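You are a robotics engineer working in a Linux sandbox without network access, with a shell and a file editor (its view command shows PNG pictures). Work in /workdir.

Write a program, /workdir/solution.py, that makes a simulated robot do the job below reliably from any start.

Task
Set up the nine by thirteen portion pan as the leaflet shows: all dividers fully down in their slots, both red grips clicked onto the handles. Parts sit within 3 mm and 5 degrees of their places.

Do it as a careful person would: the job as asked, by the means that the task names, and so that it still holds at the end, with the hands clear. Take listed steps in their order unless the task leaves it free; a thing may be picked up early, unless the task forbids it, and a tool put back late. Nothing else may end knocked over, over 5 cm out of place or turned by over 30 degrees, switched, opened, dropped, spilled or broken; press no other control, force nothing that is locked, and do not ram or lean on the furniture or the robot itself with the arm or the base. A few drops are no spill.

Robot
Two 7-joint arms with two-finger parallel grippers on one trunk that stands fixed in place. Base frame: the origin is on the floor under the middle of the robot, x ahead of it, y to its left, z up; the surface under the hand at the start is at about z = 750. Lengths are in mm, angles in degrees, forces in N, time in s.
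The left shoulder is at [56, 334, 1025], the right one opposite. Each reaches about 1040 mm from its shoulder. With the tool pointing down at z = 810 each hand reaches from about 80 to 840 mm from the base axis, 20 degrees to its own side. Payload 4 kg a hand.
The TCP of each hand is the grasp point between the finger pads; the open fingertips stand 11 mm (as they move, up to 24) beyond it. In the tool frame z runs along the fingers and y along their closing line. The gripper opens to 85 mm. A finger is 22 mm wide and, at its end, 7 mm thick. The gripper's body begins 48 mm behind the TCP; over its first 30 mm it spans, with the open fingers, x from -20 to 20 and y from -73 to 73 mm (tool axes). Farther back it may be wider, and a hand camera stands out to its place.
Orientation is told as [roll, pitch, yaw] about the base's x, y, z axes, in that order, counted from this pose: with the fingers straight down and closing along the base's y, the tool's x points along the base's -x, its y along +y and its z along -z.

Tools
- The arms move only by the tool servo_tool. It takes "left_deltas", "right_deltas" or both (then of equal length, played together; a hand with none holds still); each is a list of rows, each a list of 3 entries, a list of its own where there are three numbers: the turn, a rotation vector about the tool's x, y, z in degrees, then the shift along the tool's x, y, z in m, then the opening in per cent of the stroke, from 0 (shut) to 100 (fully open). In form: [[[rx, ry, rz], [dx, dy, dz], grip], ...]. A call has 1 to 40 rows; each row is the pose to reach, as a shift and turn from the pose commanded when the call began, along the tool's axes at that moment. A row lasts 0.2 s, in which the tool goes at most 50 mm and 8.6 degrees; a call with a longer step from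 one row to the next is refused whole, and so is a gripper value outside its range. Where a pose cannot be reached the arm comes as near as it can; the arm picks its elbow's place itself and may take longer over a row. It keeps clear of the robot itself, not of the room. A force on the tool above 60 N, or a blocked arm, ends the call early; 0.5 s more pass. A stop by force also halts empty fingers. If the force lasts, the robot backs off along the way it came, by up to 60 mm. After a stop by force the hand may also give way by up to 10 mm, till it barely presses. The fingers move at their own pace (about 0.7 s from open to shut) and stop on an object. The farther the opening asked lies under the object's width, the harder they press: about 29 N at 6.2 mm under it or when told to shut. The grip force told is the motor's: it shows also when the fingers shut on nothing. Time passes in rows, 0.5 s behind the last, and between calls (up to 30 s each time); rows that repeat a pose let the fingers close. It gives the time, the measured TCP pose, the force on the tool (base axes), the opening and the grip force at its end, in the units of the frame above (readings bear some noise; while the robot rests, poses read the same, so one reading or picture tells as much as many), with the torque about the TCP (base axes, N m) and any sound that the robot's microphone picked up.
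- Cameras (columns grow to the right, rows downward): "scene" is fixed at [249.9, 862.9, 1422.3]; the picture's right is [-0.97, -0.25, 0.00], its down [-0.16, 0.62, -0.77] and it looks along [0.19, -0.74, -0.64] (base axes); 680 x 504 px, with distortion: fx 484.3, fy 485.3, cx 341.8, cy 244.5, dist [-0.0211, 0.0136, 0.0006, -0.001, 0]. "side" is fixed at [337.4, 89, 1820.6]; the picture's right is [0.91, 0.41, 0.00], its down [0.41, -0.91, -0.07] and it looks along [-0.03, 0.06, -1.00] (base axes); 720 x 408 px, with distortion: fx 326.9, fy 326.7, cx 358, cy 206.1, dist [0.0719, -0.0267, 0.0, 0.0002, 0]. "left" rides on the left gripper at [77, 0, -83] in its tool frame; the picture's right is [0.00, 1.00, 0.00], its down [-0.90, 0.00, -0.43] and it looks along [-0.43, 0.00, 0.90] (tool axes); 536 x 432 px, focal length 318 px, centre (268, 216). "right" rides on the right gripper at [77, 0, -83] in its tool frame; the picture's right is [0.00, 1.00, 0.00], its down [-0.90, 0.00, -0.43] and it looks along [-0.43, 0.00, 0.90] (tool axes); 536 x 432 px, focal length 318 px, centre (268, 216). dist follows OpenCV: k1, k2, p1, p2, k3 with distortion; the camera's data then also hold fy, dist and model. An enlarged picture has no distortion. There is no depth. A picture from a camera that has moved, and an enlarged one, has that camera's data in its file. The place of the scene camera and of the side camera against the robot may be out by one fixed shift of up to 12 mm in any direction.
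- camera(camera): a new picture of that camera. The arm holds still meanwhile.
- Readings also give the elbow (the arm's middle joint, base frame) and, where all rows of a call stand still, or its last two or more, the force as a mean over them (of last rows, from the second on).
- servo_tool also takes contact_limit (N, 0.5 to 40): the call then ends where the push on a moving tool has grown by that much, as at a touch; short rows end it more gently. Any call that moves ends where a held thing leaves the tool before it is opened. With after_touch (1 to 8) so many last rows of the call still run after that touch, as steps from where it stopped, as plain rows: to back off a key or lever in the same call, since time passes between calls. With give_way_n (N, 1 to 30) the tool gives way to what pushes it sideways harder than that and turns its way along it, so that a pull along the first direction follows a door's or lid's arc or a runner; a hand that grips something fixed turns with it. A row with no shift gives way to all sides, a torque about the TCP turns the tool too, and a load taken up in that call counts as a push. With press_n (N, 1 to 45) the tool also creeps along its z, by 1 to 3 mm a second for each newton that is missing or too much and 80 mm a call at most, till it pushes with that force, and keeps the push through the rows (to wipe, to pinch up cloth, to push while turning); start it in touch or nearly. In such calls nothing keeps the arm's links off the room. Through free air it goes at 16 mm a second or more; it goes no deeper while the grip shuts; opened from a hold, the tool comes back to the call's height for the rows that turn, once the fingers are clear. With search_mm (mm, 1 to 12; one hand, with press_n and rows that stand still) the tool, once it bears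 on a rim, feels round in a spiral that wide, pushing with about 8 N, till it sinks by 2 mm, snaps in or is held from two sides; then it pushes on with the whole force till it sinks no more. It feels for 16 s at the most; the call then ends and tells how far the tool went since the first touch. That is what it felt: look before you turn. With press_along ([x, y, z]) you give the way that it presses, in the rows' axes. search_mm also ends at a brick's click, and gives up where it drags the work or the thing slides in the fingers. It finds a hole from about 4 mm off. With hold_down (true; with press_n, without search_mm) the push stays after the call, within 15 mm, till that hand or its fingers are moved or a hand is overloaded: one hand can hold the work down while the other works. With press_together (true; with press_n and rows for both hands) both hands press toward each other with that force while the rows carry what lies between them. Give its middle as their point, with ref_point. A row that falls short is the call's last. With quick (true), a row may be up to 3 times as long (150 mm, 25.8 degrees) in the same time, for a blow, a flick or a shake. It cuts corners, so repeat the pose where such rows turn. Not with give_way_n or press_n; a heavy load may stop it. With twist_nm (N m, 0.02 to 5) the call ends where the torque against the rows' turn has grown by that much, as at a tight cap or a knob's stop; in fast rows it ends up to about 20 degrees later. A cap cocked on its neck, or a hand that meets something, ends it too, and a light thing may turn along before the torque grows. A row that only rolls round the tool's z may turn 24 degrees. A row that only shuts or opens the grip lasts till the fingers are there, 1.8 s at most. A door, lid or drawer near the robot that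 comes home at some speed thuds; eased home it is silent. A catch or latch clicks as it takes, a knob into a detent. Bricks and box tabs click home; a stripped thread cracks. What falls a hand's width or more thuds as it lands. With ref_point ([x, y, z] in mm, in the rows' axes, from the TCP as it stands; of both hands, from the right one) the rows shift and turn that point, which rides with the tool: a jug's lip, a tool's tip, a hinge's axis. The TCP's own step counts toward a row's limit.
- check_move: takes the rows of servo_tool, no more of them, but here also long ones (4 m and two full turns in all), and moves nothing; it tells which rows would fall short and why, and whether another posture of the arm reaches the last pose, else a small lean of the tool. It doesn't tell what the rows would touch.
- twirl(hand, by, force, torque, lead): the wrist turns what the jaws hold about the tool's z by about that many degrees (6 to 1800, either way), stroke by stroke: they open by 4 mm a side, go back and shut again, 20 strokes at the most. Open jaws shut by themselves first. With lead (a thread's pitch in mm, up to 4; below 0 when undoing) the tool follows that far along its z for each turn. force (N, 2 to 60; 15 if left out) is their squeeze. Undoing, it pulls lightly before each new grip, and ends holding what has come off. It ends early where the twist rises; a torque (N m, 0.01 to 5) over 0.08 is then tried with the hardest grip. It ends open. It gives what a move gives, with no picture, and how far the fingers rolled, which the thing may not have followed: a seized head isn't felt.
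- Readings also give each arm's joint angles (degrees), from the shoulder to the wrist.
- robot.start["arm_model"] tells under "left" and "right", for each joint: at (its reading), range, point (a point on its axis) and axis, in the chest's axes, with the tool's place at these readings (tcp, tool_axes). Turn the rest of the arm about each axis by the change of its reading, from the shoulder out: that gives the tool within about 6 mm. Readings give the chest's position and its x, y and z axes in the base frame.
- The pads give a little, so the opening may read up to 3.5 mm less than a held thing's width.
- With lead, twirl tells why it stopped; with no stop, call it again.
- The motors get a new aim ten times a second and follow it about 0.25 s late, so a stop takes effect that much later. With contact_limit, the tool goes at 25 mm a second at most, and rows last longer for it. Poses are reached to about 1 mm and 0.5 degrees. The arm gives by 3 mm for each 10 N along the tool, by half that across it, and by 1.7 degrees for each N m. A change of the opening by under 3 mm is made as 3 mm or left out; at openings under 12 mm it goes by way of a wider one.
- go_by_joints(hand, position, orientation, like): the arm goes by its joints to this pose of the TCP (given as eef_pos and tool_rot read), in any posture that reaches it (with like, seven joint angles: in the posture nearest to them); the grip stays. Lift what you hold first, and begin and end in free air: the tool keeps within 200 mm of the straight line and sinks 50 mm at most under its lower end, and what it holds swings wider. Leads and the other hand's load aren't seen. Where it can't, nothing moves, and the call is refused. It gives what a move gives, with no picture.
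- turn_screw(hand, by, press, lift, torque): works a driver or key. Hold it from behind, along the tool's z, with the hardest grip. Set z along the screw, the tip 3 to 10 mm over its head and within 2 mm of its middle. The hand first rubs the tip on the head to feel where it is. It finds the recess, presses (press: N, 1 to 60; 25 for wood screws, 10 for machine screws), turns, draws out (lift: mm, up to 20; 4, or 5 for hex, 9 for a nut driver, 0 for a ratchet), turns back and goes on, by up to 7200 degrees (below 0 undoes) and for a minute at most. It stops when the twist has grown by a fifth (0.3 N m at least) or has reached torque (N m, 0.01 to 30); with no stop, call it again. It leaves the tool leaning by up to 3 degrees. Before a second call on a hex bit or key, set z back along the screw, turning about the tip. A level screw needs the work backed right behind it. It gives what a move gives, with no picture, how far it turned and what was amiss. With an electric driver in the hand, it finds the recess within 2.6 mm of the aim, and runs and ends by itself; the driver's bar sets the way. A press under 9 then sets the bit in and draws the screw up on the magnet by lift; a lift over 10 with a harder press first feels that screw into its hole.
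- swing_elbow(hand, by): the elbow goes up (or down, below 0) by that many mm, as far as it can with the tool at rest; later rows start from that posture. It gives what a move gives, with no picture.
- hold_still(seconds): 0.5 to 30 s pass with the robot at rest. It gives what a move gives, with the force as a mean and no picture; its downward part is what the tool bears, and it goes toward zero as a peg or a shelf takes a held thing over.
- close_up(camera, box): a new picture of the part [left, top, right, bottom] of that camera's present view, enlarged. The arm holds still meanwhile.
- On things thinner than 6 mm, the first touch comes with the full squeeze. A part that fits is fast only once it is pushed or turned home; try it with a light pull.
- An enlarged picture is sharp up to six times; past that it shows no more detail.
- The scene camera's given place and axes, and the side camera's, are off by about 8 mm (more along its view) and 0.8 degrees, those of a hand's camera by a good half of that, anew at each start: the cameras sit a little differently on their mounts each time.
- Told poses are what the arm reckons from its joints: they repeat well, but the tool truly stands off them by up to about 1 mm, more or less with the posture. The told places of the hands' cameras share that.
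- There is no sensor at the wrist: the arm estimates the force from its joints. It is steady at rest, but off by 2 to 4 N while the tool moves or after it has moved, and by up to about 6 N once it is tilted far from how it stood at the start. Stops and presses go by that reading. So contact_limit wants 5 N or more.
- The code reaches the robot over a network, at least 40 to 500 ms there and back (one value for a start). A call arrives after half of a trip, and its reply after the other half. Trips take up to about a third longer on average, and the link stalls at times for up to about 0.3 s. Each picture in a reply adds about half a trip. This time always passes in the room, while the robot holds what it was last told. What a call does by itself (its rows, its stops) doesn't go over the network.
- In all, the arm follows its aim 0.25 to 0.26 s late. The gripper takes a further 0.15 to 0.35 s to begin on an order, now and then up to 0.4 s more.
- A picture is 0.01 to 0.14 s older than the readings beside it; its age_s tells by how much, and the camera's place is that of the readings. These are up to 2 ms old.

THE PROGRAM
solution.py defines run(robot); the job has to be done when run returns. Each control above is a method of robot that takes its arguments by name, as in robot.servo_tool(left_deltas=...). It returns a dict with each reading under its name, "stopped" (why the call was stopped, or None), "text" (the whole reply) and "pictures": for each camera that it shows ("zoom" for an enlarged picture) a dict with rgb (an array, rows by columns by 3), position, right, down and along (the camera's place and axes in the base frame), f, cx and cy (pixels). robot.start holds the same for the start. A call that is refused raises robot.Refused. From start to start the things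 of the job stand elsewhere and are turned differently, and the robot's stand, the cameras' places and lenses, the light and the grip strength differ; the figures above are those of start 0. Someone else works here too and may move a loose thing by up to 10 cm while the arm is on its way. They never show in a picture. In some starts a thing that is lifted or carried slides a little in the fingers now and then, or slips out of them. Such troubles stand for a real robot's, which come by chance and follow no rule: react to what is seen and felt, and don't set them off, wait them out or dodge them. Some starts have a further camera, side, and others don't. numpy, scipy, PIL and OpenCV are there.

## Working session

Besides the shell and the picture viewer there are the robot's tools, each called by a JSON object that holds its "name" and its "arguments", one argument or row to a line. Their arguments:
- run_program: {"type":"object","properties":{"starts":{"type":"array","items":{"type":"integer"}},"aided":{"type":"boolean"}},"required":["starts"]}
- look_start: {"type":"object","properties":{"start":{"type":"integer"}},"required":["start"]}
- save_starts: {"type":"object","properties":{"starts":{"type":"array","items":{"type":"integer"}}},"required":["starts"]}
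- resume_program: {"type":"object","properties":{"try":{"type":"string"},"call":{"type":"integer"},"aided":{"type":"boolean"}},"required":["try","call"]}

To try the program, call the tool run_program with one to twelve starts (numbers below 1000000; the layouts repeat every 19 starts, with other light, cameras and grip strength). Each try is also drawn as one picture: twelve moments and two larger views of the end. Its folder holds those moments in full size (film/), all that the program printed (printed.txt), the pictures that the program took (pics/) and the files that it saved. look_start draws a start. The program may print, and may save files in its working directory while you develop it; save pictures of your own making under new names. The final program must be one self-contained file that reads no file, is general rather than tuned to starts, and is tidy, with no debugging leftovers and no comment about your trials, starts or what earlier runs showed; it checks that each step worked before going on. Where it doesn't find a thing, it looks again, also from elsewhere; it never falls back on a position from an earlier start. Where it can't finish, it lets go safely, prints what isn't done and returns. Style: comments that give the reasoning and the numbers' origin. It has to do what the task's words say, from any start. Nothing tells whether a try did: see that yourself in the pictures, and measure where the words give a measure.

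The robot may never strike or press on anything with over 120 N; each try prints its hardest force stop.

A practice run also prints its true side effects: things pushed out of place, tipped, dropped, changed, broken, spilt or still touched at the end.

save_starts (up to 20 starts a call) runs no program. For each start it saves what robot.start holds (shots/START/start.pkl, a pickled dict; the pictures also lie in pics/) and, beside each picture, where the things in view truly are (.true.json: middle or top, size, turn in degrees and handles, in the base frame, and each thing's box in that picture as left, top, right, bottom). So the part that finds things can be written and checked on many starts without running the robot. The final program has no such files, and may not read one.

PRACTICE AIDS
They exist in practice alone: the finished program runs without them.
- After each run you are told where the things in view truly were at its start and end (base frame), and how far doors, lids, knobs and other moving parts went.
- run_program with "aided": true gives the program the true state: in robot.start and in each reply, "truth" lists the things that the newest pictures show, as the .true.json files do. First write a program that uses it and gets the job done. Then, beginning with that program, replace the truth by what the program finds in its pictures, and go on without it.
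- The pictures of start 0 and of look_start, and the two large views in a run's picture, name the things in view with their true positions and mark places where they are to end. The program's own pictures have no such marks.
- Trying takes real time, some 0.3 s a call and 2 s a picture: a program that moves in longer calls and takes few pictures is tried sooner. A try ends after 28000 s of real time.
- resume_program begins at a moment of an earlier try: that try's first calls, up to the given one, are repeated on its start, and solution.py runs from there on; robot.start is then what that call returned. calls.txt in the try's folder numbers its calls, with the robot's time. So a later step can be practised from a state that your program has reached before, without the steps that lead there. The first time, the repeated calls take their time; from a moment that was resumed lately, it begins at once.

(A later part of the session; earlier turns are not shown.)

View /workdir/v/a.png

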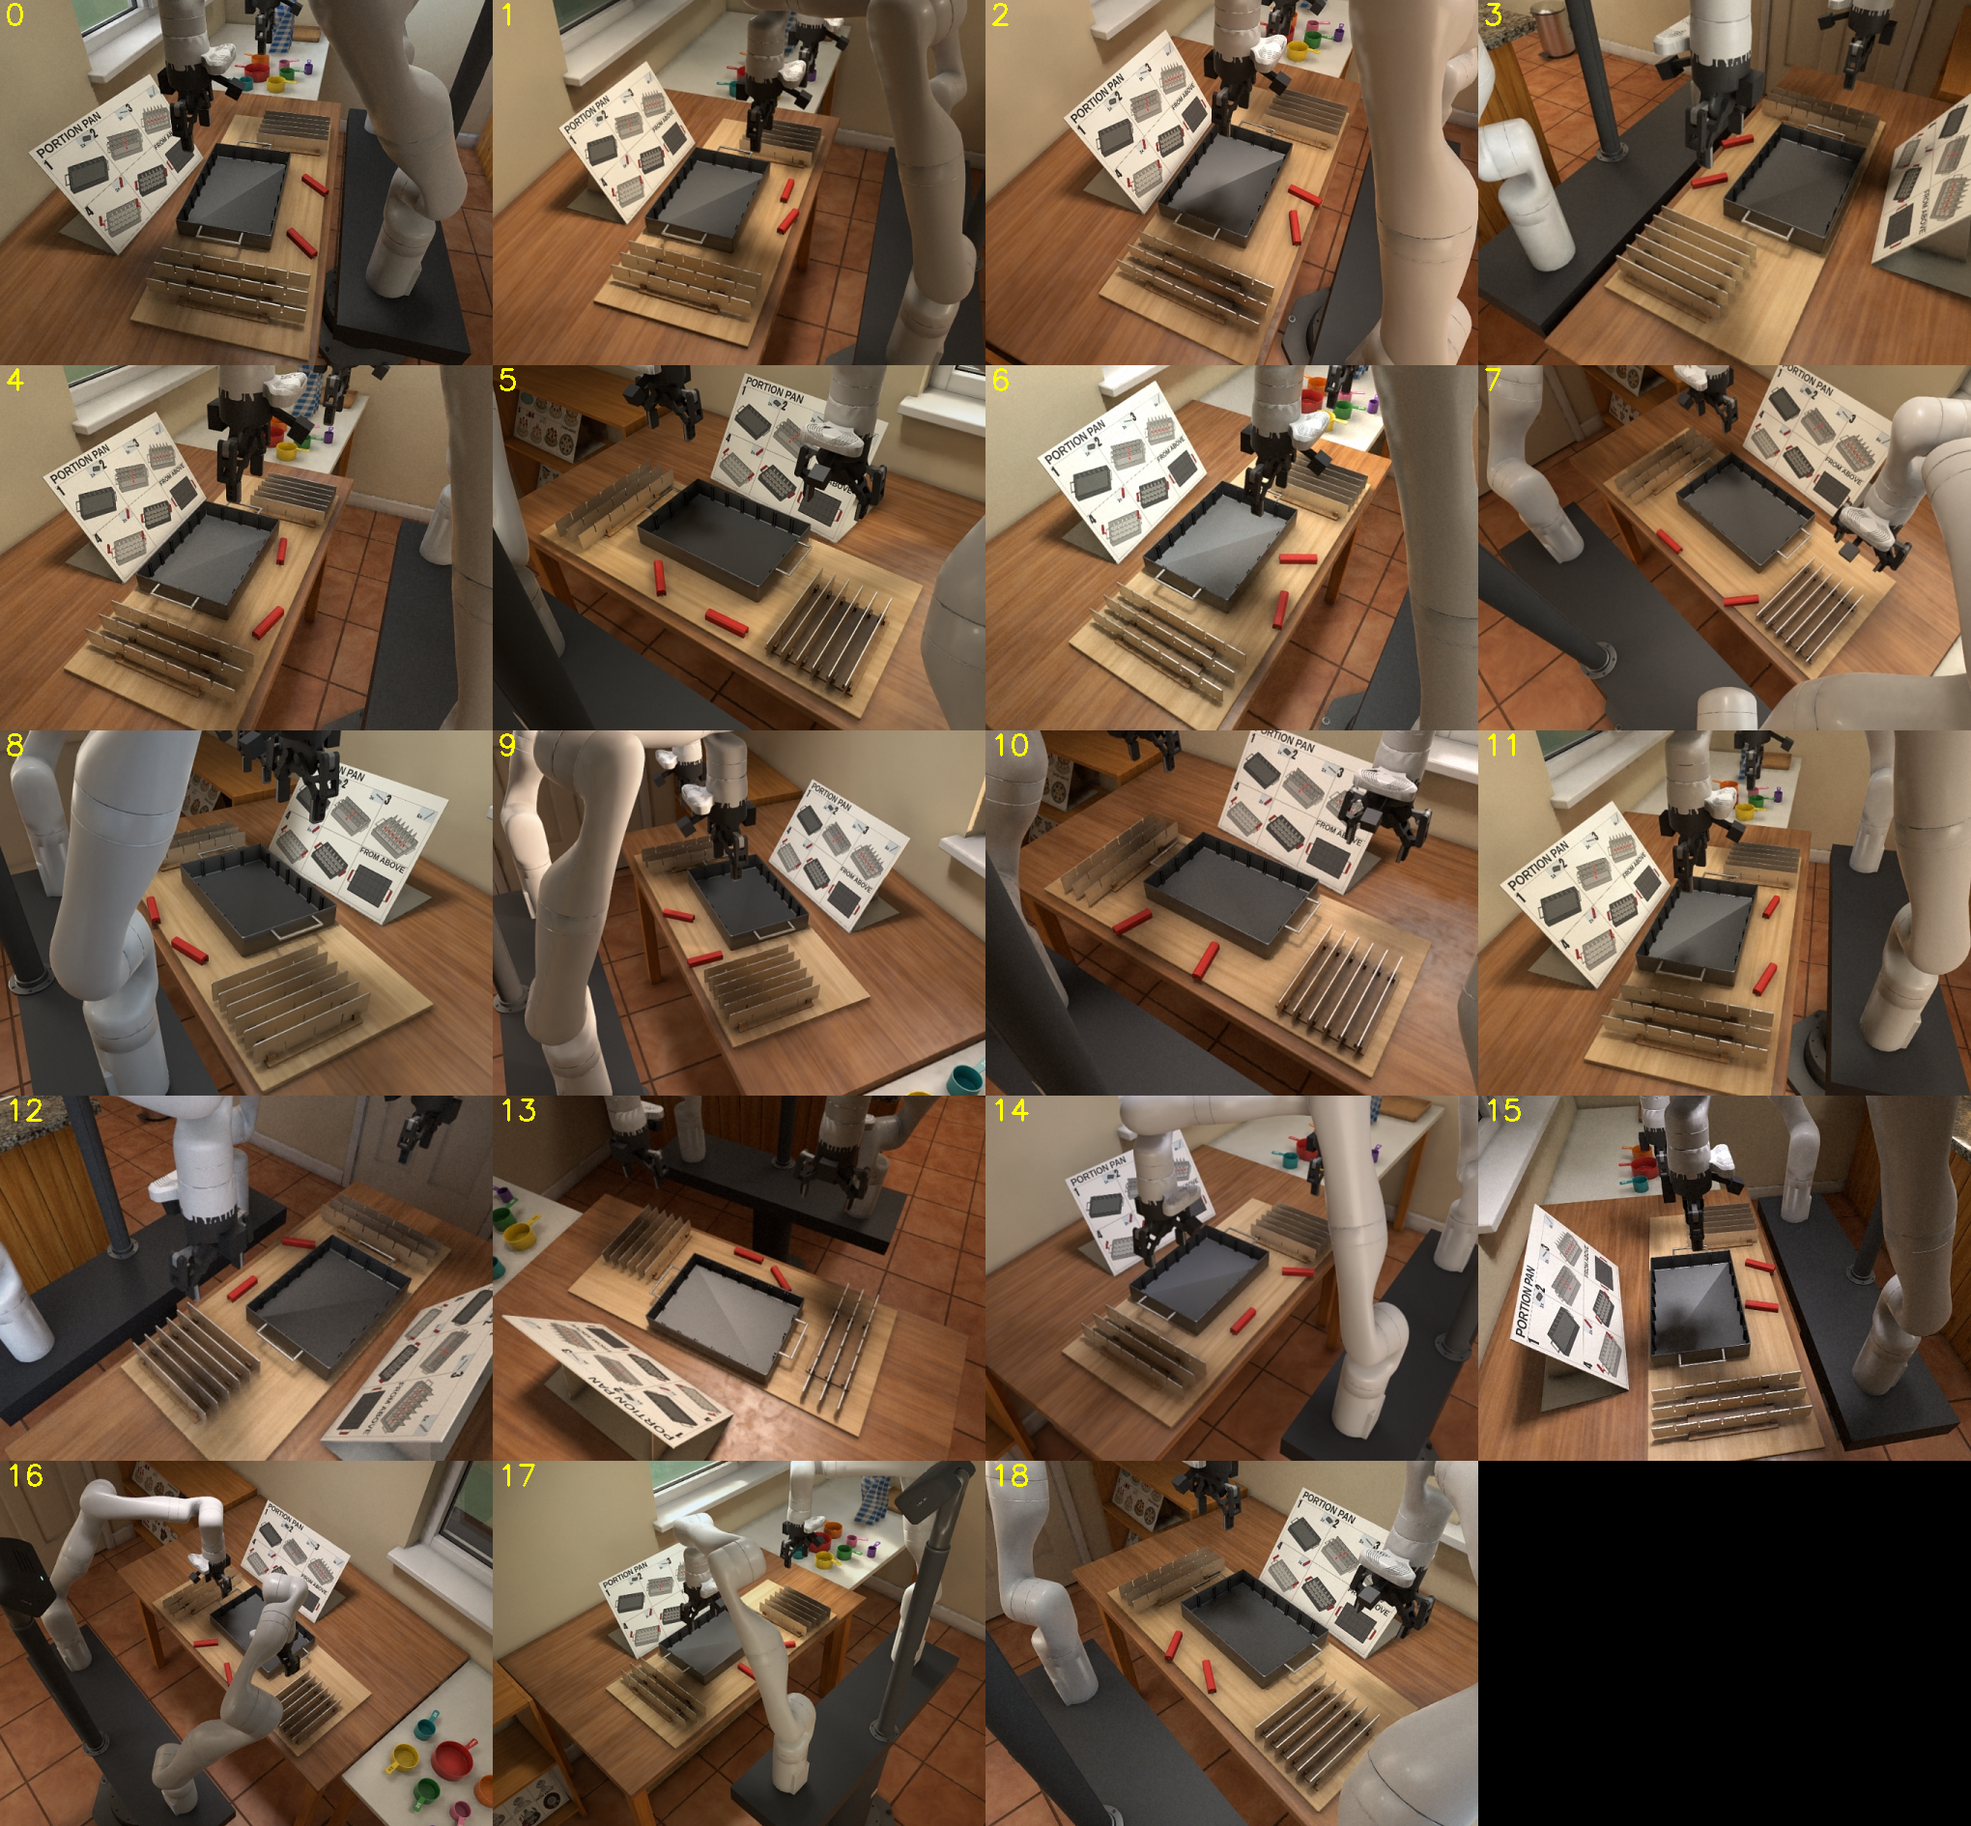

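```bash
cd /workdir; cat > base.py <<'EOF'
import numpy as np, cv2, pickle
from scipy.spatial.transform import Rotation as Rot
R0 = np.diag([-1.0, 1.0, -1.0])
def rpy(r, p, y):
    return Rot.from_euler('xyz', [r, p, y], degrees=True).as_matrix() @ R0
class Bot:
    def __init__(s, robot):
        s.r = robot; s.last = robot.start
        s.p = {h: np.array(robot.start[h+'_eef_pos'], float) for h in ('left','right')}
        s.R = {h: rpy(*robot.start[h+'_tool_rot']) for h in ('left','right')}
        s.g = {h: min(100,robot.start[h+'_grip_width']/0.85) for h in ('left','right')}
        s.saved = {}
    def rows(s, h, p, R, g, step=40, turn=8, hold=0):
        dp = s.R[h].T @ (np.array(p, float) - s.p[h])
        rv = Rot.from_matrix(s.R[h].T @ R).as_rotvec(degrees=True)
        n = int(max(1, np.ceil(np.linalg.norm(dp)/step), np.ceil(np.linalg.norm(rv)/turn)))
        rows = [[list(rv*k/n), list(dp*k/n/1000), g] for k in range(1, n+1)]
        return rows + [rows[-1]]*hold
    def move(s, h, p=None, R=None, g=None, step=40, turn=8, hold=0, show=False, **kw):
        p = s.p[h] if p is None else np.array(p, float); R = s.R[h] if R is None else R; g = s.g[h] if g is None else g
        o = s.r.servo_tool(**{h+'_deltas': s.rows(h, p, R, g, step, turn, hold)}, **kw)
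        s.last = o; s.g[h] = g
        if o['stopped'] or kw.get('press_n') or kw.get('give_way_n'):
            s.p[h] = np.array(o[h+'_eef_pos']); s.R[h] = rpy(*o[h+'_tool_rot'])
        else:
            s.p[h] = p; s.R[h] = R
        print(h, 'aim', np.round(p,1), 'at', o[h+'_eef_pos'], o[h+'_tool_rot'], 'F', o[h+'_wrist_force'], 'T', o[h+'_torque'], 'w', o[h+'_grip_width'], o[h+'_gripper_force'], 't', o['time_s'], o['stopped'], list(o.get('pictures',{})))
        if show: print(o['text'])
        return o
    def shot(s, cam, name, box=None):
        o = s.r.camera(camera=cam) if box is None else s.r.close_up(camera=cam, box=box)
        pic = o['pictures'][cam if box is None else 'zoom']
        cv2.imwrite(name+'.png', pic['rgb'][..., ::-1])
        pickle.dump({'pic':pic,'o':{k:v for k,v in o.items() if k!='pictures'}}, open(name+'.pkl','wb'))
        return pic
def find(truth, name):
    th = truth['things'] if isinstance(truth, dict) else truth
    return [t for t in th if t['name']==name]
EOF
cat > e1.py <<'EOF'
def run(robot):
    b = Bot(robot)
    T = robot.start['truth']
    print(T)
    pan = np.array(find(T,'portion pan')[0]['centre'])
    # leaflet
    b.move('left', [520, 190, 1050], rpy(0,-25,0), show=True)
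    b.shot('left','leaf')
    b.shot('left','leafz1',[0,0,268,216]); b.shot('left','leafz2',[268,0,536,216])
    b.shot('left','leafz3',[0,200,268,416]); b.shot('left','leafz4',[268,200,536,416])
    b.move('left', [pan[0]-20, pan[1], 1020], rpy(0,20,0))
    b.shot('left','pan')
    b.move('left', [pan[0], pan[1]+130, 900], rpy(0,0,90))
    b.shot('left','panend')
    b.shot('left','panendz',[134,50,402,266])
    b.move('left', [400, 400, 900], rpy(0,-25,90))
    b.shot('left','longs')
    b.move('left', [420, 455, 900], rpy(0,0,0))
    b.shot('left','longs2')
    b.move('right', [346, -200, 900], rpy(0,-25,-90))
    b.shot('right','shorts')
    b.move('right', [346, -100, 900], rpy(0,0,0))
    b.shot('right','shorts2')
    b.move('right', [270, 74, 860], rpy(0,0,0))
    b.shot('right','grip')
    b.shot('right','gripz',[134,50,402,266])
    b.shot('scene','sc1',[390,220,480,290])
    b.shot('scene','sc2',[380,300,470,370])
    b.shot('scene','sc3',[240,290,380,380])
    b.shot('scene','sc4',[200,340,330,450])
EOF
cat base.py e1.py > solution.py
```

```text
(no output)
```

{"name": "run_program", "arguments": {
  "starts": [0],
  "aided": true
}}

```text
start 0: the program ran to its end; ended at 22 s after 26 calls; force stops 0; side effects: none; picture: runs/002_start0/film.png
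truly, at the start (base frame, mm): portion pan middle [448.0, 162.0, 789.0], turned -89.0 degrees; long divider middle [392.0, 495.0, 793.0], turned 1.0 degrees; long divider middle [393.0, 455.0, 793.0], turned 1.0 degrees; long divider middle [393.0, 415.0, 793.0], turned 1.0 degrees; short divider middle [345.0, -89.0, 793.0], turned 1.0 degrees; short divider middle [345.0, -119.0, 793.0], turned 1.0 degrees; short divider middle [346.0, -149.0, 793.0], turned 1.0 degrees; short divider middle [346.0, -179.0, 793.0], turned 1.0 degrees; short divider middle [347.0, -209.0, 793.0], turned 1.0 degrees; short divider middle [347.0, -239.0, 793.0], turned 1.0 degrees; silicone grip middle [260.0, 293.0, 771.0], turned -131.0 degrees; silicone grip middle [250.0, 74.0, 771.0], turned -130.0 degrees; short divider holder middle [346.0, -164.0, 773.0], turned -89.0 degrees; long divider holder middle [393.0, 455.0, 773.0], turned -89.0 degrees; pan leaflet middle [741.0, 198.0, 883.0], turned -99.0 degrees; beech pastry board middle [398.0, 140.0, 756.0], turned -89.0 degrees
truly, at the end (base frame, mm): portion pan middle [448.0, 162.0, 789.0], turned -89.0 degrees; long divider middle [392.0, 495.0, 793.0], turned 1.0 degrees; long divider middle [393.0, 455.0, 793.0], turned 1.0 degrees; long divider middle [393.0, 415.0, 793.0], turned 1.0 degrees; short divider middle [345.0, -89.0, 793.0], turned 1.0 degrees; short divider middle [345.0, -119.0, 793.0], turned 1.0 degrees; short divider middle [346.0, -149.0, 793.0], turned 1.0 degrees; short divider middle [346.0, -179.0, 793.0], turned 1.0 degrees; short divider middle [347.0, -209.0, 793.0], turned 1.0 degrees; short divider middle [347.0, -239.0, 793.0], turned 1.0 degrees; silicone grip middle [260.0, 293.0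, 771.0], turned -131.0 degrees; silicone grip middle [250.0, 74.0, 771.0], turned -130.0 degrees; long divider holder middle [393.0, 455.0, 773.0], turned -89.0 degrees; beech pastry board middle [398.0, 140.0, 756.0], turned -89.0 degrees; short divider holder middle [346.0, -164.0, 773.0], turned -89.0 degrees; pan leaflet middle [741.0, 198.0, 883.0], turned -99.0 degrees
0, 'foot_top_z': [762.0, 781.0]}, {'name': 'short divider holder', 'centre': [346.0, -164.0, 773.0], 'size': [180.0, 190.0, 22.0], 'yaw': -89.0, 'tilt': 0, 'foot_top_z': [762.0, 784.0]}, {'name': 'long divider holder', 'centre': [393.0, 455.0, 773.0], 'size': [110.0, 190.0, 22.0], 'yaw': -89.0, 'tilt': 0, 'foot_top_z': [762.0, 784.0]}, {'name': 'pan leaflet', 'centre': [741.0, 198.0, 883.0], 'size': [420.0, 193.0, 265.0], 'yaw': -99.0, 'tilt': 0, 'foot_top_z': [750.0, 1015.0]}, {'name': 'beech pastry board', 'centre': [398.0, 140.0, 756.0], 'size': [840.0, 360.0, 12.0], 'yaw': -89.0, 'tilt': 0, 'foot_top_z': [750.0, 762.0]}]
left aim [ 520.  190. 1050.] at [519.4, 189.9, 1049.6] [0.0, -24.8, -0.1] F [-0.9, -1.3, 0.7] T [0.17, -0.15, 0.25] w 85.2 0.1 t 1.4 None []
time_s: 1.4
left_eef_pos: [519.4, 189.9, 1049.6]
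left_tool_rot: [0.0, -24.8, -0.1]
left_wrist_force: [-0.9, -1.3, 0.7]
left_torque: [0.17, -0.15, 0.25]
left_grip_width: 85.2
left_gripper_force: 0.1
left_joint angles: [-31.3, 24.0, -75.2, 100.3, 45.6, 59.6, 122.3]
left_elbow: [196.0, 424.9, 1412.1]
right_eef_pos: [442.9, -124.0, 1085.9]
right_tool_rot: [0.0, 0.0, 0.0]
right_wrist_force: [0.4, -1.9, 0.6]
right_torque: [0.22, 0.08, -0.02]
right_grip_width: 85.2
right_gripper_force: 0.0
right_joint angles: [6.1, 19.9, -32.5, 78.1, 10.6, 85.0, 142.1]
right_elbow: [200.0, -322.1, 1421.9]
left joints allow a turn about the tool's z of: [70.0, -320.0]
chest position: [-0.0, -0.0, 1024.6]
chest axes: [[1.0, 0.0, 0.0], [0.0, 1.0, 0.0], [0.0, 0.0, 1.0]]
left aim [ 428.  162. 1020.] at [427.4, 161.6, 1021.0] [-0.1, 20.1, -0.2] F [-0.2, -0.6, 0.2] T [0.12, -0.01, -0.01] w 85.2 0.1 t 4.2 None []
left aim [448. 292. 900.] at [447.6, 291.8, 900.4] [0.1, -0.1, 90.0] F [-1.0, -1.8, -0.1] T [0.39, -0.28, 0.05] w 85.2 0.2 t 7.5 None []
left aim [400. 400. 900.] at [399.9, 400.2, 900.4] [-0.2, -24.6, 90.1] F [-1.1, -1.0, 0.2] T [0.04, -0.1, 0.0] w 85.2 0.0 t 9.3 None []
left aim [420. 455. 900.] at [419.8, 455.2, 900.5] [0.0, -0.1, -0.1] F [0.3, -1.0, 1.2] T [0.21, -0.06, 0.1] w 85.2 0.0 t 12.6 None []
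right aim [ 346. -200.  900.] at [346.0, -200.1, 899.3] [0.3, -25.2, -90.3] F [-0.6, -0.6, 1.2] T [0.07, -0.03, 0.04] w 85.2 0.1 t 15.9 None []
right aim [ 346. -100.  900.] at [345.5, -100.2, 900.2] [0.3, -0.1, -0.1] F [-0.4, -2.6, -0.4] T [0.37, -0.1, -0.09] w 85.2 0.1 t 19.1 None []
right aim [270.  74. 860.] at [269.6, 74.6, 859.9] [0.2, -0.1, -0.3] F [0.5, -2.0, 0.3] T [0.31, 0.13, -0.12] w 85.2 0.1 t 21.1 None []
```

```bash
cd /workdir; ls runs/002_start0 runs/002_start0/* | head -90; cat runs/002_start0/calls.txt | cut -c1-200 | head; cat > mont.py <<'EOF'
import sys,cv2,numpy as np
out=sys.argv[1]; cols=int(sys.argv[2]); W=int(sys.argv[3]); ims=[]
for f in sys.argv[4:]:
    im=cv2.imread(f); h=int(W*0.806)
    sc=min(W/im.shape[1],h/im.shape[0])
    im=cv2.resize(im,None,fx=sc,fy=sc,interpolation=cv2.INTER_AREA if sc<1 else cv2.INTER_CUBIC)
    c=np.zeros((h,W,3),np.uint8); c[:im.shape[0],:im.shape[1]]=im[:h,:W]
    cv2.putText(c,f.split('/')[-1][:-4],(4,14),0,0.5,(0,255,255),1); ims.append(c)
while len(ims)%cols: ims.append(ims[0]*0)
cv2.imwrite(out,np.vstack([np.hstack(ims[i:i+cols]) for i in range(0,len(ims),cols)]))
EOF
```

```text
runs/002_start0/calls.txt
runs/002_start0/film.png
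runs/002_start0/grip.pkl
runs/002_start0/grip.png
runs/002_start0/gripz.pkl
runs/002_start0/gripz.png
runs/002_start0/leaf.pkl
runs/002_start0/leaf.png
runs/002_start0/leafz1.pkl
runs/002_start0/leafz1.png
runs/002_start0/leafz2.pkl
runs/002_start0/leafz2.png
runs/002_start0/leafz3.pkl
runs/002_start0/leafz3.png
runs/002_start0/leafz4.pkl
runs/002_start0/leafz4.png
runs/002_start0/longs.pkl
runs/002_start0/longs.png
runs/002_start0/longs2.pkl
runs/002_start0/longs2.png
runs/002_start0/pan.pkl
runs/002_start0/pan.png
runs/002_start0/panend.pkl
runs/002_start0/panend.png
runs/002_start0/panendz.pkl
runs/002_start0/panendz.png
runs/002_start0/printed.txt
runs/002_start0/sc1.pkl
runs/002_start0/sc1.png
runs/002_start0/sc2.pkl
runs/002_start0/sc2.png
runs/002_start0/sc3.pkl
runs/002_start0/sc3.png
runs/002_start0/sc4.pkl
runs/002_start0/sc4.png
runs/002_start0/shorts.pkl
runs/002_start0/shorts.png
runs/002_start0/shorts2.pkl
runs/002_start0/shorts2.png
runs/002_start0/solution.py

runs/002_start0:
calls.txt
film
film.png
grip.pkl
grip.png
gripz.pkl
gripz.png
leaf.pkl
leaf.png
leafz1.pkl
leafz1.png
leafz2.pkl
leafz2.png
leafz3.pkl
leafz3.png
leafz4.pkl
leafz4.png
longs.pkl
longs.png
longs2.pkl
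longs2.png
pan.pkl
pan.png
panend.pkl
panend.png
panendz.pkl
panendz.png
pics
printed.txt
sc1.pkl
sc1.png
sc2.pkl
sc2.png
sc3.pkl
sc3.png
sc4.pkl
sc4.png
shorts.pkl
shorts.png
shorts2.pkl
shorts2.png
solution.py

runs/002_start0/film:
00_0s.png
01_0s.png
02_7s.png
03_7s.png
1 1.4 s servo_tool
2 1.5 s camera
3 1.7 s close_up
4 1.9 s close_up
5 2.1 s close_up
6 2.3 s close_up
7 4.2 s servo_tool
8 4.4 s camera
9 7.5 s servo_tool
10 7.6 s camera
```

```bash
cd /workdir/runs/002_start0; python3 -c "
import cv2,numpy as np
print(cv2.imread('leafz1.png').shape, cv2.imread('sc1.png').shape)
r=lambda n:cv2.imread(n+'.png')
im=np.vstack([np.hstack([r('leafz1'),r('leafz2')]),np.hstack([r('leafz3'),r('leafz4')])])
cv2.imwrite('/workdir/v/a.png',im[::-1,::-1])"; python3 ../../mont.py /workdir/v/b.png 3 640 pan.png panend.png panendz.png longs.png longs2.png shorts.png shorts2.png grip.png gripz.png;  python3 ../../mont.py /workdir/v/c.png 2 700 sc?.png
```

```text
(432, 536, 3) (507, 680, 3)
```

View /workdir/v/a.png

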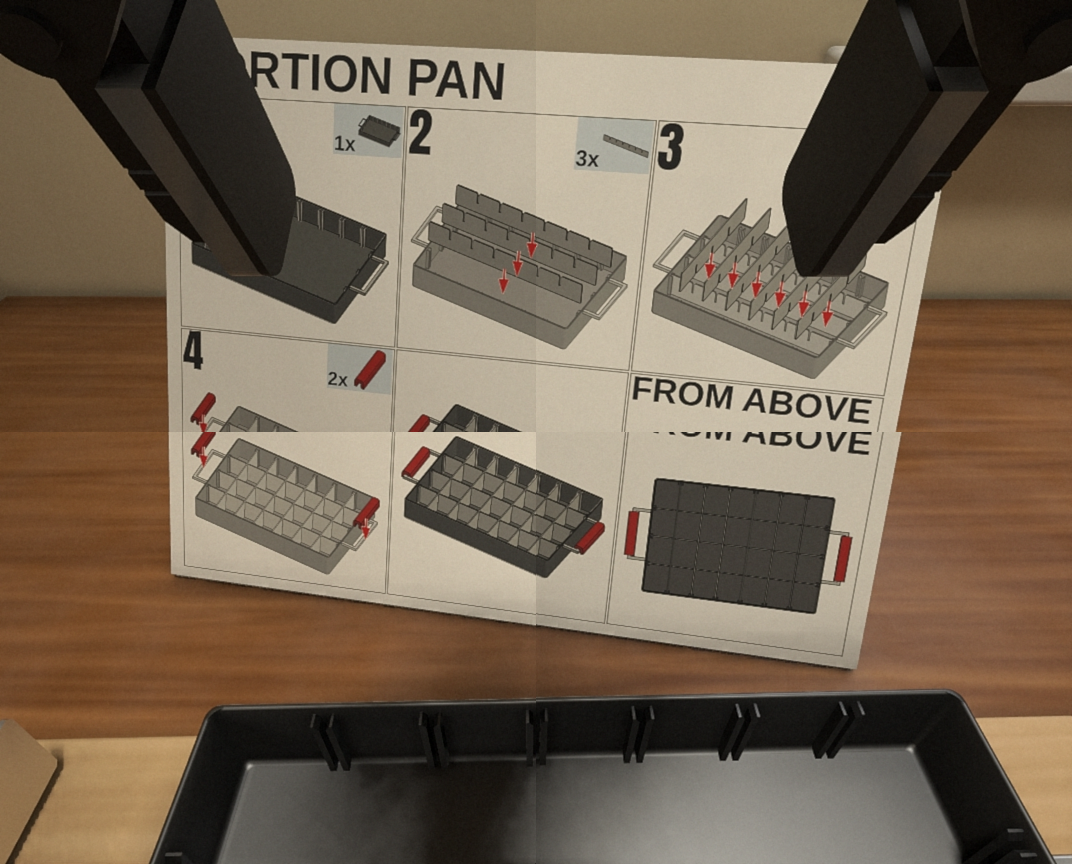

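View /workdir/v/b.png

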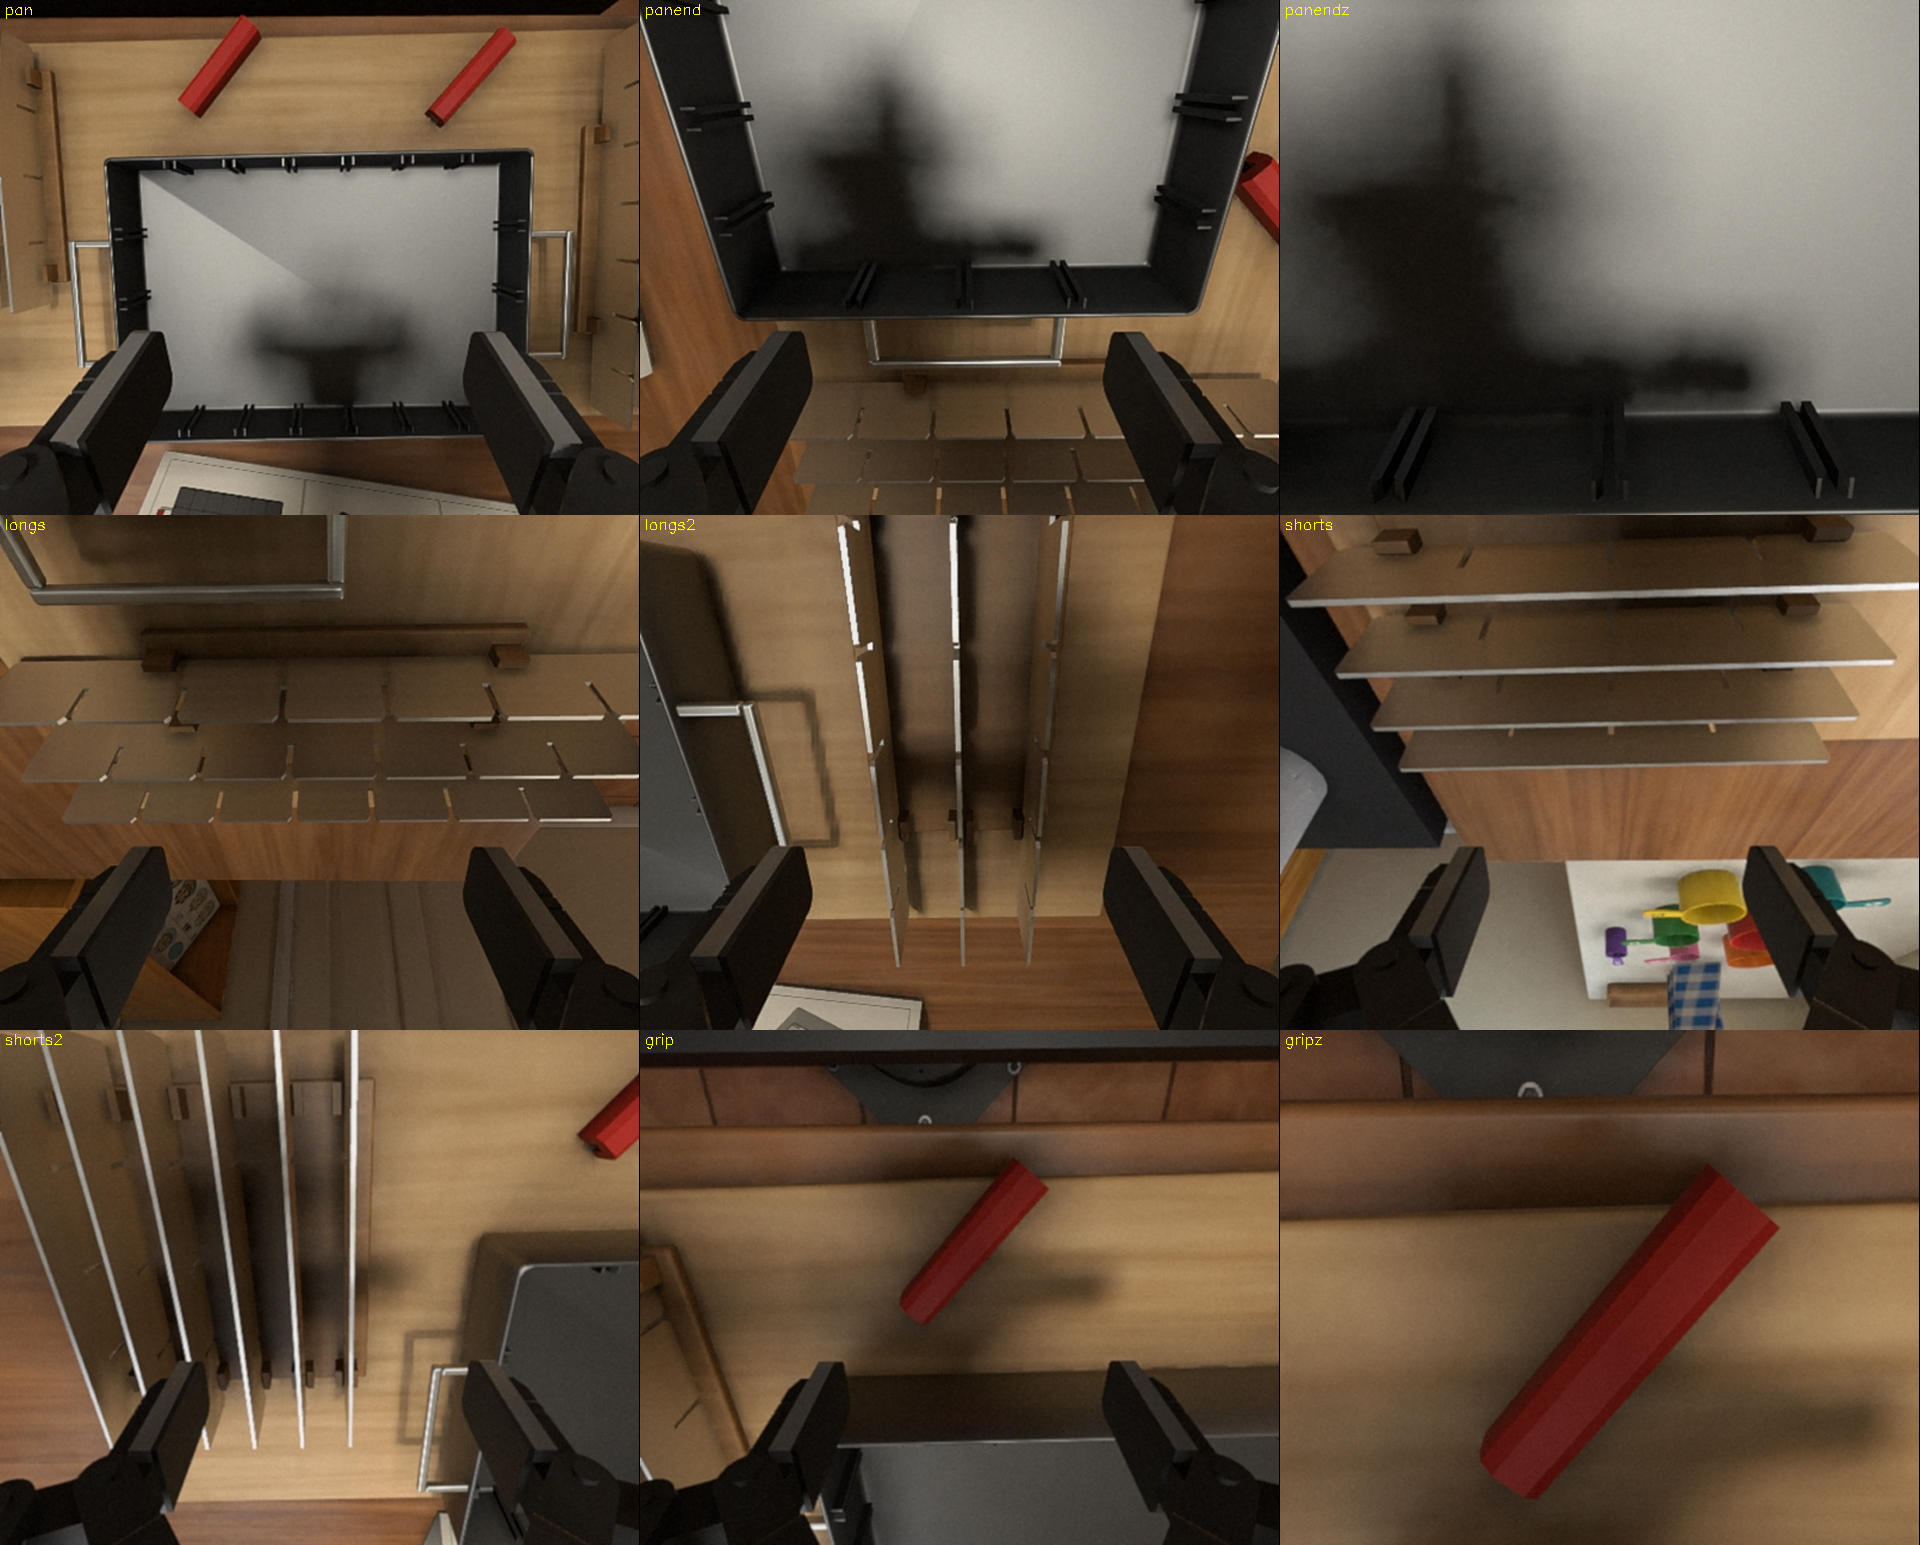

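View /workdir/v/c.png

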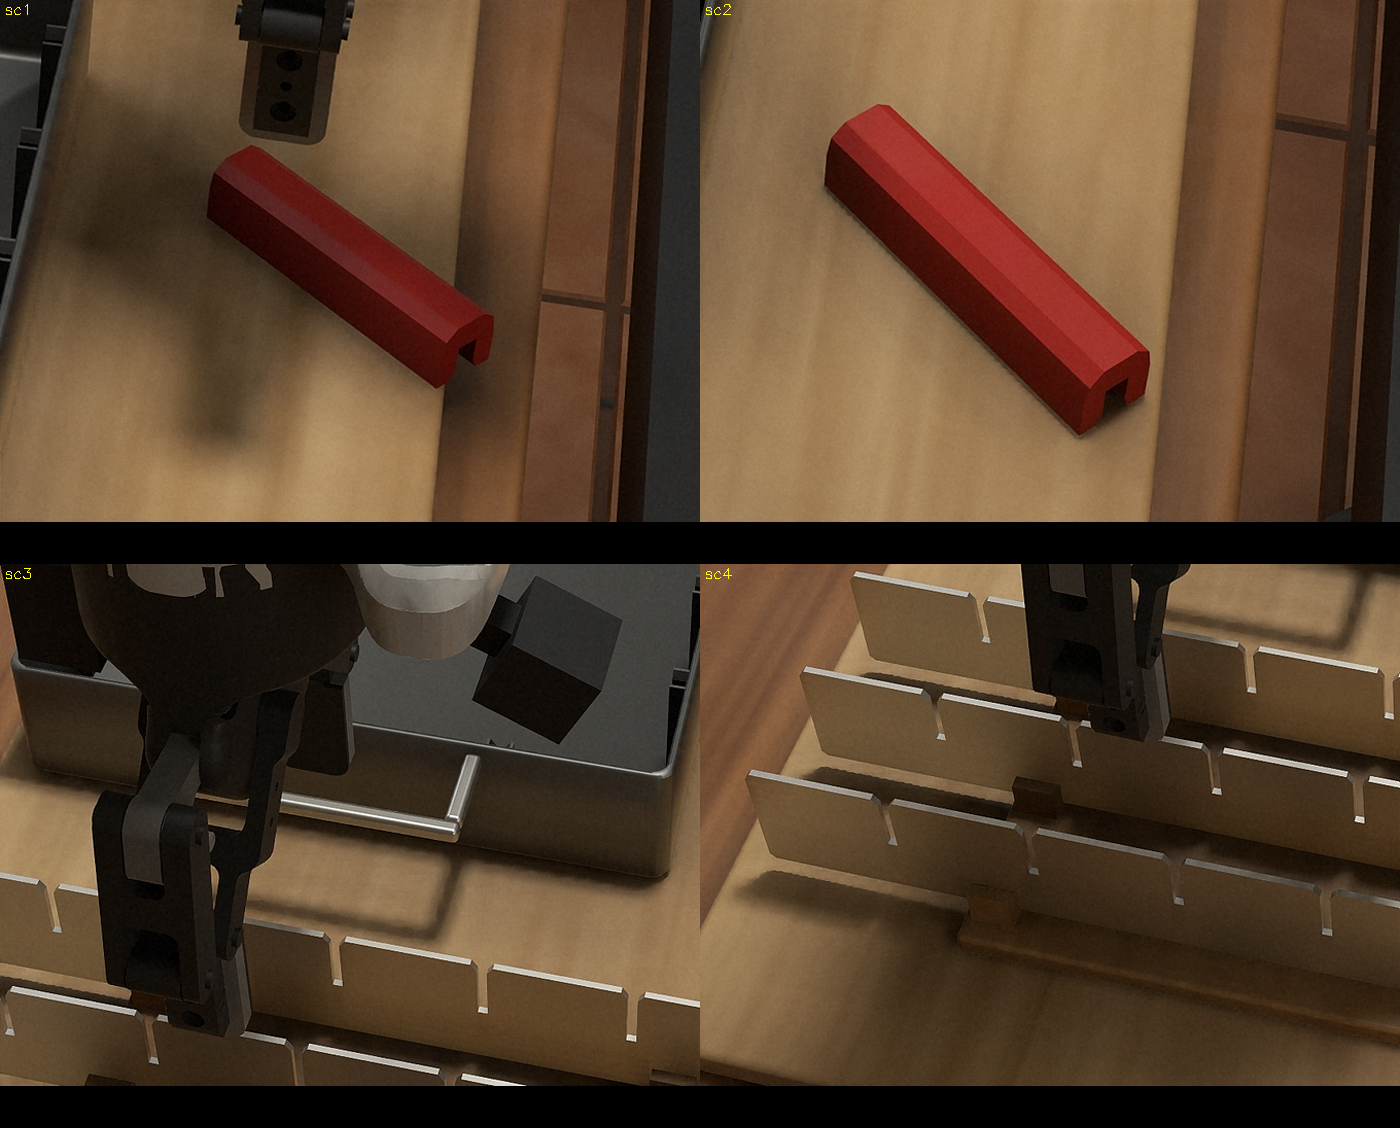

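```bash
cd /workdir; python3 -c "
import pickle
for n in ['grip','gripz','leaf','leafz1','sc1']:
    d=pickle.load(open(f'runs/002_start0/{n}.pkl','rb')); print(n,{k:v for k,v in d['pic'].items() if k!='rgb'})
print(d['o'].keys()); print(d['o']['text'])
"
cat >> base.py <<'EOF'
CAM_P = np.array([77.0, 0, -83.0]); 
CAM_A = np.array([-0.4305, 0, 0.9026])
def look_pose(target, dist, R):
    return np.array(target, float) - R @ (CAM_P + CAM_A*dist)
def box_at(pic_pose, P, zoom):
    p, R = pic_pose
    c = p + R@CAM_P; al = R@CAM_A; ri = R[:,1]; dn = np.cross(al, ri)
    d = np.array(P)-c
    u = 268+318.1*(d@ri)/(d@al); v = 216+318.1*(d@dn)/(d@al)
    w, h = 268/zoom, 216/zoom
    u = np.clip(u, w, 536-w); v = np.clip(v, h, 432-h)
    return [int(u-w), int(v-h), int(u-w)+int(2*w), int(v-h)+int(2*h)]
EOF
cat > e2.py <<'EOF'
def run(robot):
    b = Bot(robot)
    T = robot.start['truth']
    pan = np.array(find(T,'portion pan')[0]['centre']); pan[2]=816
    b.move('right', [400,-400,1080])
    k=0
    for yaw,pitch,roll,dist in [(0,25,0,330),(0,10,0,300),(0,0,0,330),(0,25,15,300),(0,25,-15,300),(45,20,0,330),(90,20,0,330),(90,5,0,330),(135,20,0,330),(180,20,0,300),(90,25,0,260),(0,25,0,260),(-45,20,0,330)]:
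        R = Rot.from_euler('z',yaw,degrees=True).as_matrix() @ rpy(roll,pitch,0)
        b.move('left', look_pose(pan, dist, R), R, hold=2)
        b.shot('left', f'cal{k:02d}'); k+=1
    # slot close views
    R = rpy(0,-15,0)
    P = pan+[114,25,-15]
    b.move('left', look_pose(P, 170, R), R, hold=2)
    b.shot('left','slotA'); b.shot('left','slotAz',box_at((b.p['left'],R),P,4))
    R = rpy(0,25,0)
    b.move('left', look_pose(P, 190, R), R, hold=2)
    b.shot('left','slotB'); b.shot('left','slotBz',box_at((b.p['left'],R),P,6))
    R = rpy(0,-15,90)
    P = pan+[-3,165,-15]
    b.move('left', look_pose(P, 170, R), R, hold=2)
    b.shot('left','slotC'); b.shot('left','slotCz',box_at((b.p['left'],R),P,4))
    R = rpy(0,25,90)
    b.move('left', look_pose(P, 190, R), R, hold=2)
    b.shot('left','slotD'); b.shot('left','slotDz',box_at((b.p['left'],R),P,4))
    b.move('left', [440,330,1000], rpy(0,0,0))
    R = rpy(0,-15,0)
    P = pan+[0,185,-5]
    b.move('left', look_pose(P, 220, R), R, hold=2)
    b.shot('left','handA'); b.shot('left','handAz',box_at((b.p['left'],R),P,3))
    # pick a long divider and show it to the other hand
    b.move('left', [393,415,900], rpy(0,0,1), g=30)
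    b.move('left', [393,415,810], step=20)
    b.move('left', g=0, hold=4)
    b.shot('left','held0')
    b.move('left', [393,415,900], step=20)
    b.shot('left','held1')
    b.move('left', [420,250,930], step=20, hold=2)
    R = rpy(0,-35,90)
    b.move('right', [400,-250,1000], R)
    P = np.array([420,250,913])
    b.move('right', look_pose(P, 330, R), R, hold=2)
    b.shot('right','long'); b.shot('right','longz',box_at((b.p['right'],R),P+[140,0,0],5)); b.shot('right','longz2',box_at((b.p['right'],R),P+[0,0,0],4))
    b.move('right', [400,-250,1000], R)
    b.move('right', [345,-89,900], rpy(0,0,1), g=30)
    b.move('right', [345,-89,810], step=20)
    b.move('right', g=0, hold=4)
    b.move('right', [345,-89,900], step=20)
    b.shot('right','held2')
    b.move('left', [393,415,900], step=20)
    b.move('left', [393,415,810], step=8, contact_limit=8)
    b.move('left', g=30, hold=3)
    b.move('left', [393,415,1000])
    b.move('right', [400,0,930], step=20, hold=2)
    R = rpy(0,-35,-90)
    P = np.array([400,0,913])
    b.move('left', look_pose(P, 300, R), R, hold=2, g=100)
    b.shot('left','short'); b.shot('left','shortz',box_at((b.p['left'],R),P+[85,0,0],4))
EOF
cat base.py e2.py > solution.py
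```

```text
grip {'position': array([193.2,  73.8, 942.6]), 'right': array([0.004 , 1.    , 0.0051]), 'down': array([ 0.9018, -0.0058,  0.4321]), 'along': array([ 0.4321,  0.0029, -0.9018]), 'f': 318.1, 'cx': 268.0, 'cy': 216.0, 'age_s': 0.027}
gripz {'position': array([193.3,  73.6, 942.7]), 'right': array([0.004 , 1.    , 0.0057]), 'down': array([ 0.9018, -0.0061,  0.4321]), 'along': array([ 0.4321,  0.0034, -0.9018]), 'f': 636.3, 'cx': 268.0, 'cy': 332.0, 'age_s': 0.047}
leaf {'position': array([ 414.2,  189.8, 1092.1]), 'right': array([ 2.2e-03,  1.0e+00, -5.0e-04]), 'down': array([ 0.6378, -0.001 ,  0.7702]), 'along': array([ 0.7702, -0.002 , -0.6378]), 'f': 318.1, 'cx': 268.0, 'cy': 216.0, 'age_s': 0.032}
leafz1 {'position': array([ 415. ,  189.9, 1092.3]), 'right': array([ 0.0031,  1.    , -0.0014]), 'down': array([ 0.6368, -0.0009,  0.7711]), 'along': array([ 0.7711, -0.0032, -0.6368]), 'f': 636.3, 'cx': 536.0, 'cy': 432.0, 'age_s': 0.022}
sc1 {'position': array([ 249.9,  862.9, 1422.3]), 'right': array([-0.9678, -0.2518,  0.    ]), 'down': array([-0.1621,  0.6233, -0.765 ]), 'along': array([ 0.1926, -0.7404, -0.644 ]), 'f': 3506.1, 'cx': -336.4, 'cy': 177.2, 'age_s': 0.094}
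dict_keys(['stopped', 'text', '7.24 times; it has an f, cx and cy of its own', 'truth'])
7.24 times; it has an f, cx and cy of its own
```

{"name": "run_program", "arguments": {
  "starts": [0],
  "aided": true
}}

```text
start 0: the program ran to its end; ended at 96 s after 69 calls; force stops 0; side effects: pan short1 is still touched; picture: runs/003_start0/film.png
truly, at the start (base frame, mm): portion pan middle [448.0, 162.0, 789.0], turned -89.0 degrees; long divider middle [392.0, 495.0, 793.0], turned 1.0 degrees; long divider middle [393.0, 455.0, 793.0], turned 1.0 degrees; long divider middle [393.0, 415.0, 793.0], turned 1.0 degrees; short divider middle [345.0, -89.0, 793.0], turned 1.0 degrees; short divider middle [345.0, -119.0, 793.0], turned 1.0 degrees; short divider middle [346.0, -149.0, 793.0], turned 1.0 degrees; short divider middle [346.0, -179.0, 793.0], turned 1.0 degrees; short divider middle [347.0, -209.0, 793.0], turned 1.0 degrees; short divider middle [347.0, -239.0, 793.0], turned 1.0 degrees; silicone grip middle [260.0, 293.0, 771.0], turned -131.0 degrees; silicone grip middle [250.0, 74.0, 771.0], turned -130.0 degrees; short divider holder middle [346.0, -164.0, 773.0], turned -89.0 degrees; long divider holder middle [393.0, 455.0, 773.0], turned -89.0 degrees; pan leaflet middle [741.0, 198.0, 883.0], turned -99.0 degrees; beech pastry board middle [398.0, 140.0, 756.0], turned -89.0 degrees
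truly, at the end (base frame, mm): portion pan middle [448.0, 162.0, 789.0], turned -89.0 degrees; long divider middle [392.0, 495.0, 793.0], turned 1.0 degrees; long divider middle [393.0, 455.0, 793.0], turned 1.0 degrees; long divider middle [394.0, 415.0, 793.0], turned 1.0 degrees; short divider middle [408.0, -7.0, 900.0], turned -3.0 degrees; short divider middle [345.0, -127.0, 793.0], turned -2.0 degrees; short divider middle [345.0, -156.0, 793.0], turned -2.0 degrees; short divider middle [344.0, -185.0, 793.0], turned -1.0 degrees; short divider middle [343.0, -216.0, 793.0], turned -2.0 degrees; short divider middle [343.0, -245.0, 793.0], turned -1.0 degrees; silicone grip middle [260.0, 293.0, 771.0], turned -131.0 degrees; silicone grip middle [250.0, 74.0, 771.0], turned -130.0 degrees; beech pastry board middle [398.0, 140.0, 756.0], turned -89.0 degrees; short divider holder middle [344.0, -170.0, 773.0], turned -92.0 degrees; pan leaflet middle [741.0, 198.0, 883.0], turned -99.0 degrees; long divider holder middle [393.0, 455.0, 773.0], turned -89.0 degrees
e []
left aim [393. 415. 900.] at [393.2, 414.6, 900.1] [-0.2, 0.0, 1.0] F [-1.2, -1.7, 0.3] T [0.4, -0.28, 0.1] w 25.2 0.1 t 53.0 None []
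left aim [393. 415. 810.] at [393.3, 414.6, 810.0] [-0.2, 0.0, 0.9] F [0.1, -1.7, 0.8] T [0.25, -0.06, 0.1] w 25.2 0.0 t 54.7 None []
left aim [393. 415. 810.] at [393.1, 414.8, 809.6] [-0.2, 0.0, 1.0] F [-0.1, -1.5, 0.9] T [0.21, -0.05, 0.08] w 2.0 23.1 t 56.9 None []
left aim [393. 415. 900.] at [392.9, 415.3, 900.3] [-0.2, 0.0, 1.0] F [-0.8, -1.6, -0.8] T [0.23, -0.19, 0.14] w 2.0 23.1 t 58.8 None []
left aim [420. 250. 930.] at [419.6, 250.1, 930.0] [-0.2, 0.0, 1.0] F [-1.9, -0.3, -0.4] T [0.03, -0.27, 0.15] w 2.0 22.8 t 61.9 None []
right aim [ 400. -250. 1000.] at [398.6, -254.5, 1002.8] [1.3, -33.8, 85.3] F [-1.1, -0.7, 1.6] T [0.08, -0.41, -0.09] w 85.2 0.2 t 65.0 None []
right aim [ 420.    73.5 1051.7] at [442.0, 67.4, 1048.0] [1.3, -33.7, 85.3] F [1.0, -1.5, 0.9] T [0.28, -0.07, 0.04] w 85.2 0.0 t 67.8 None []
right aim [ 400. -250. 1000.] at [397.8, -255.4, 1003.5] [1.3, -33.8, 85.2] F [-0.5, -0.9, -0.8] T [0.24, -0.09, 0.05] w 85.2 0.0 t 71.0 None []
right aim [345. -89. 900.] at [352.3, -92.5, 901.0] [-1.6, 1.1, -3.3] F [0.2, -2.0, -1.9] T [0.26, -0.05, -0.01] w 25.2 0.1 t 74.0 None []
right aim [345. -89. 810.] at [351.2, -89.8, 832.1] [-2.4, 0.1, -3.2] F [-2.4, 0.9, 48.3] T [-1.09, -0.29, -0.13] w 26.4 3.3 t 75.7 None []
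right aim [345. -89. 810.] at [350.8, -89.3, 821.4] [-0.3, 0.5, -2.0] F [-2.3, 1.3, 24.6] T [0.59, -0.24, 0.62] w 3.2 24.3 t 78.0 None []
right aim [345. -89. 900.] at [352.2, -92.9, 901.5] [-1.3, 0.9, -3.2] F [0.5, -3.1, -1.0] T [0.45, 0.14, -0.21] w 2.0 22.6 t 79.6 None []
left aim [393. 415. 900.] at [392.9, 414.8, 899.7] [0.2, 0.1, 0.9] F [0.4, -2.8, -0.3] T [0.53, -0.01, 0.1] w 2.0 23.1 t 82.2 None []
left aim [393. 415. 810.] at [393.4, 414.5, 809.9] [0.2, 0.1, 0.9] F [-0.3, -0.6, 0.1] T [0.09, -0.16, 0.15] w 2.0 23.2 t 86.5 None []
left aim [393. 415. 810.] at [393.4, 414.6, 810.0] [0.2, 0.1, 0.9] F [-0.3, -0.6, 0.8] T [0.08, -0.16, 0.15] w 26.0 0.1 t 88.3 None []
left aim [ 393.  415. 1000.] at [392.4, 414.9, 1000.7] [0.2, -0.1, 0.9] F [-0.1, -0.9, -0.4] T [0.15, -0.18, 0.11] w 26.0 0.0 t 90.0 None []
right aim [400.   0. 930.] at [413.8, -7.0, 928.3] [-1.3, 0.9, -3.2] F [1.7, -1.8, -1.7] T [0.17, 0.09, -0.1] w 2.0 22.4 t 92.2 None []
left aim [ 400.   150.4 1036.9] at [400.1, 150.1, 1036.9] [-0.3, -34.9, -90.0] F [-1.6, -0.2, 1.2] T [0.19, -0.26, 0.24] w 85.2 0.0 t 95.8 None []
```

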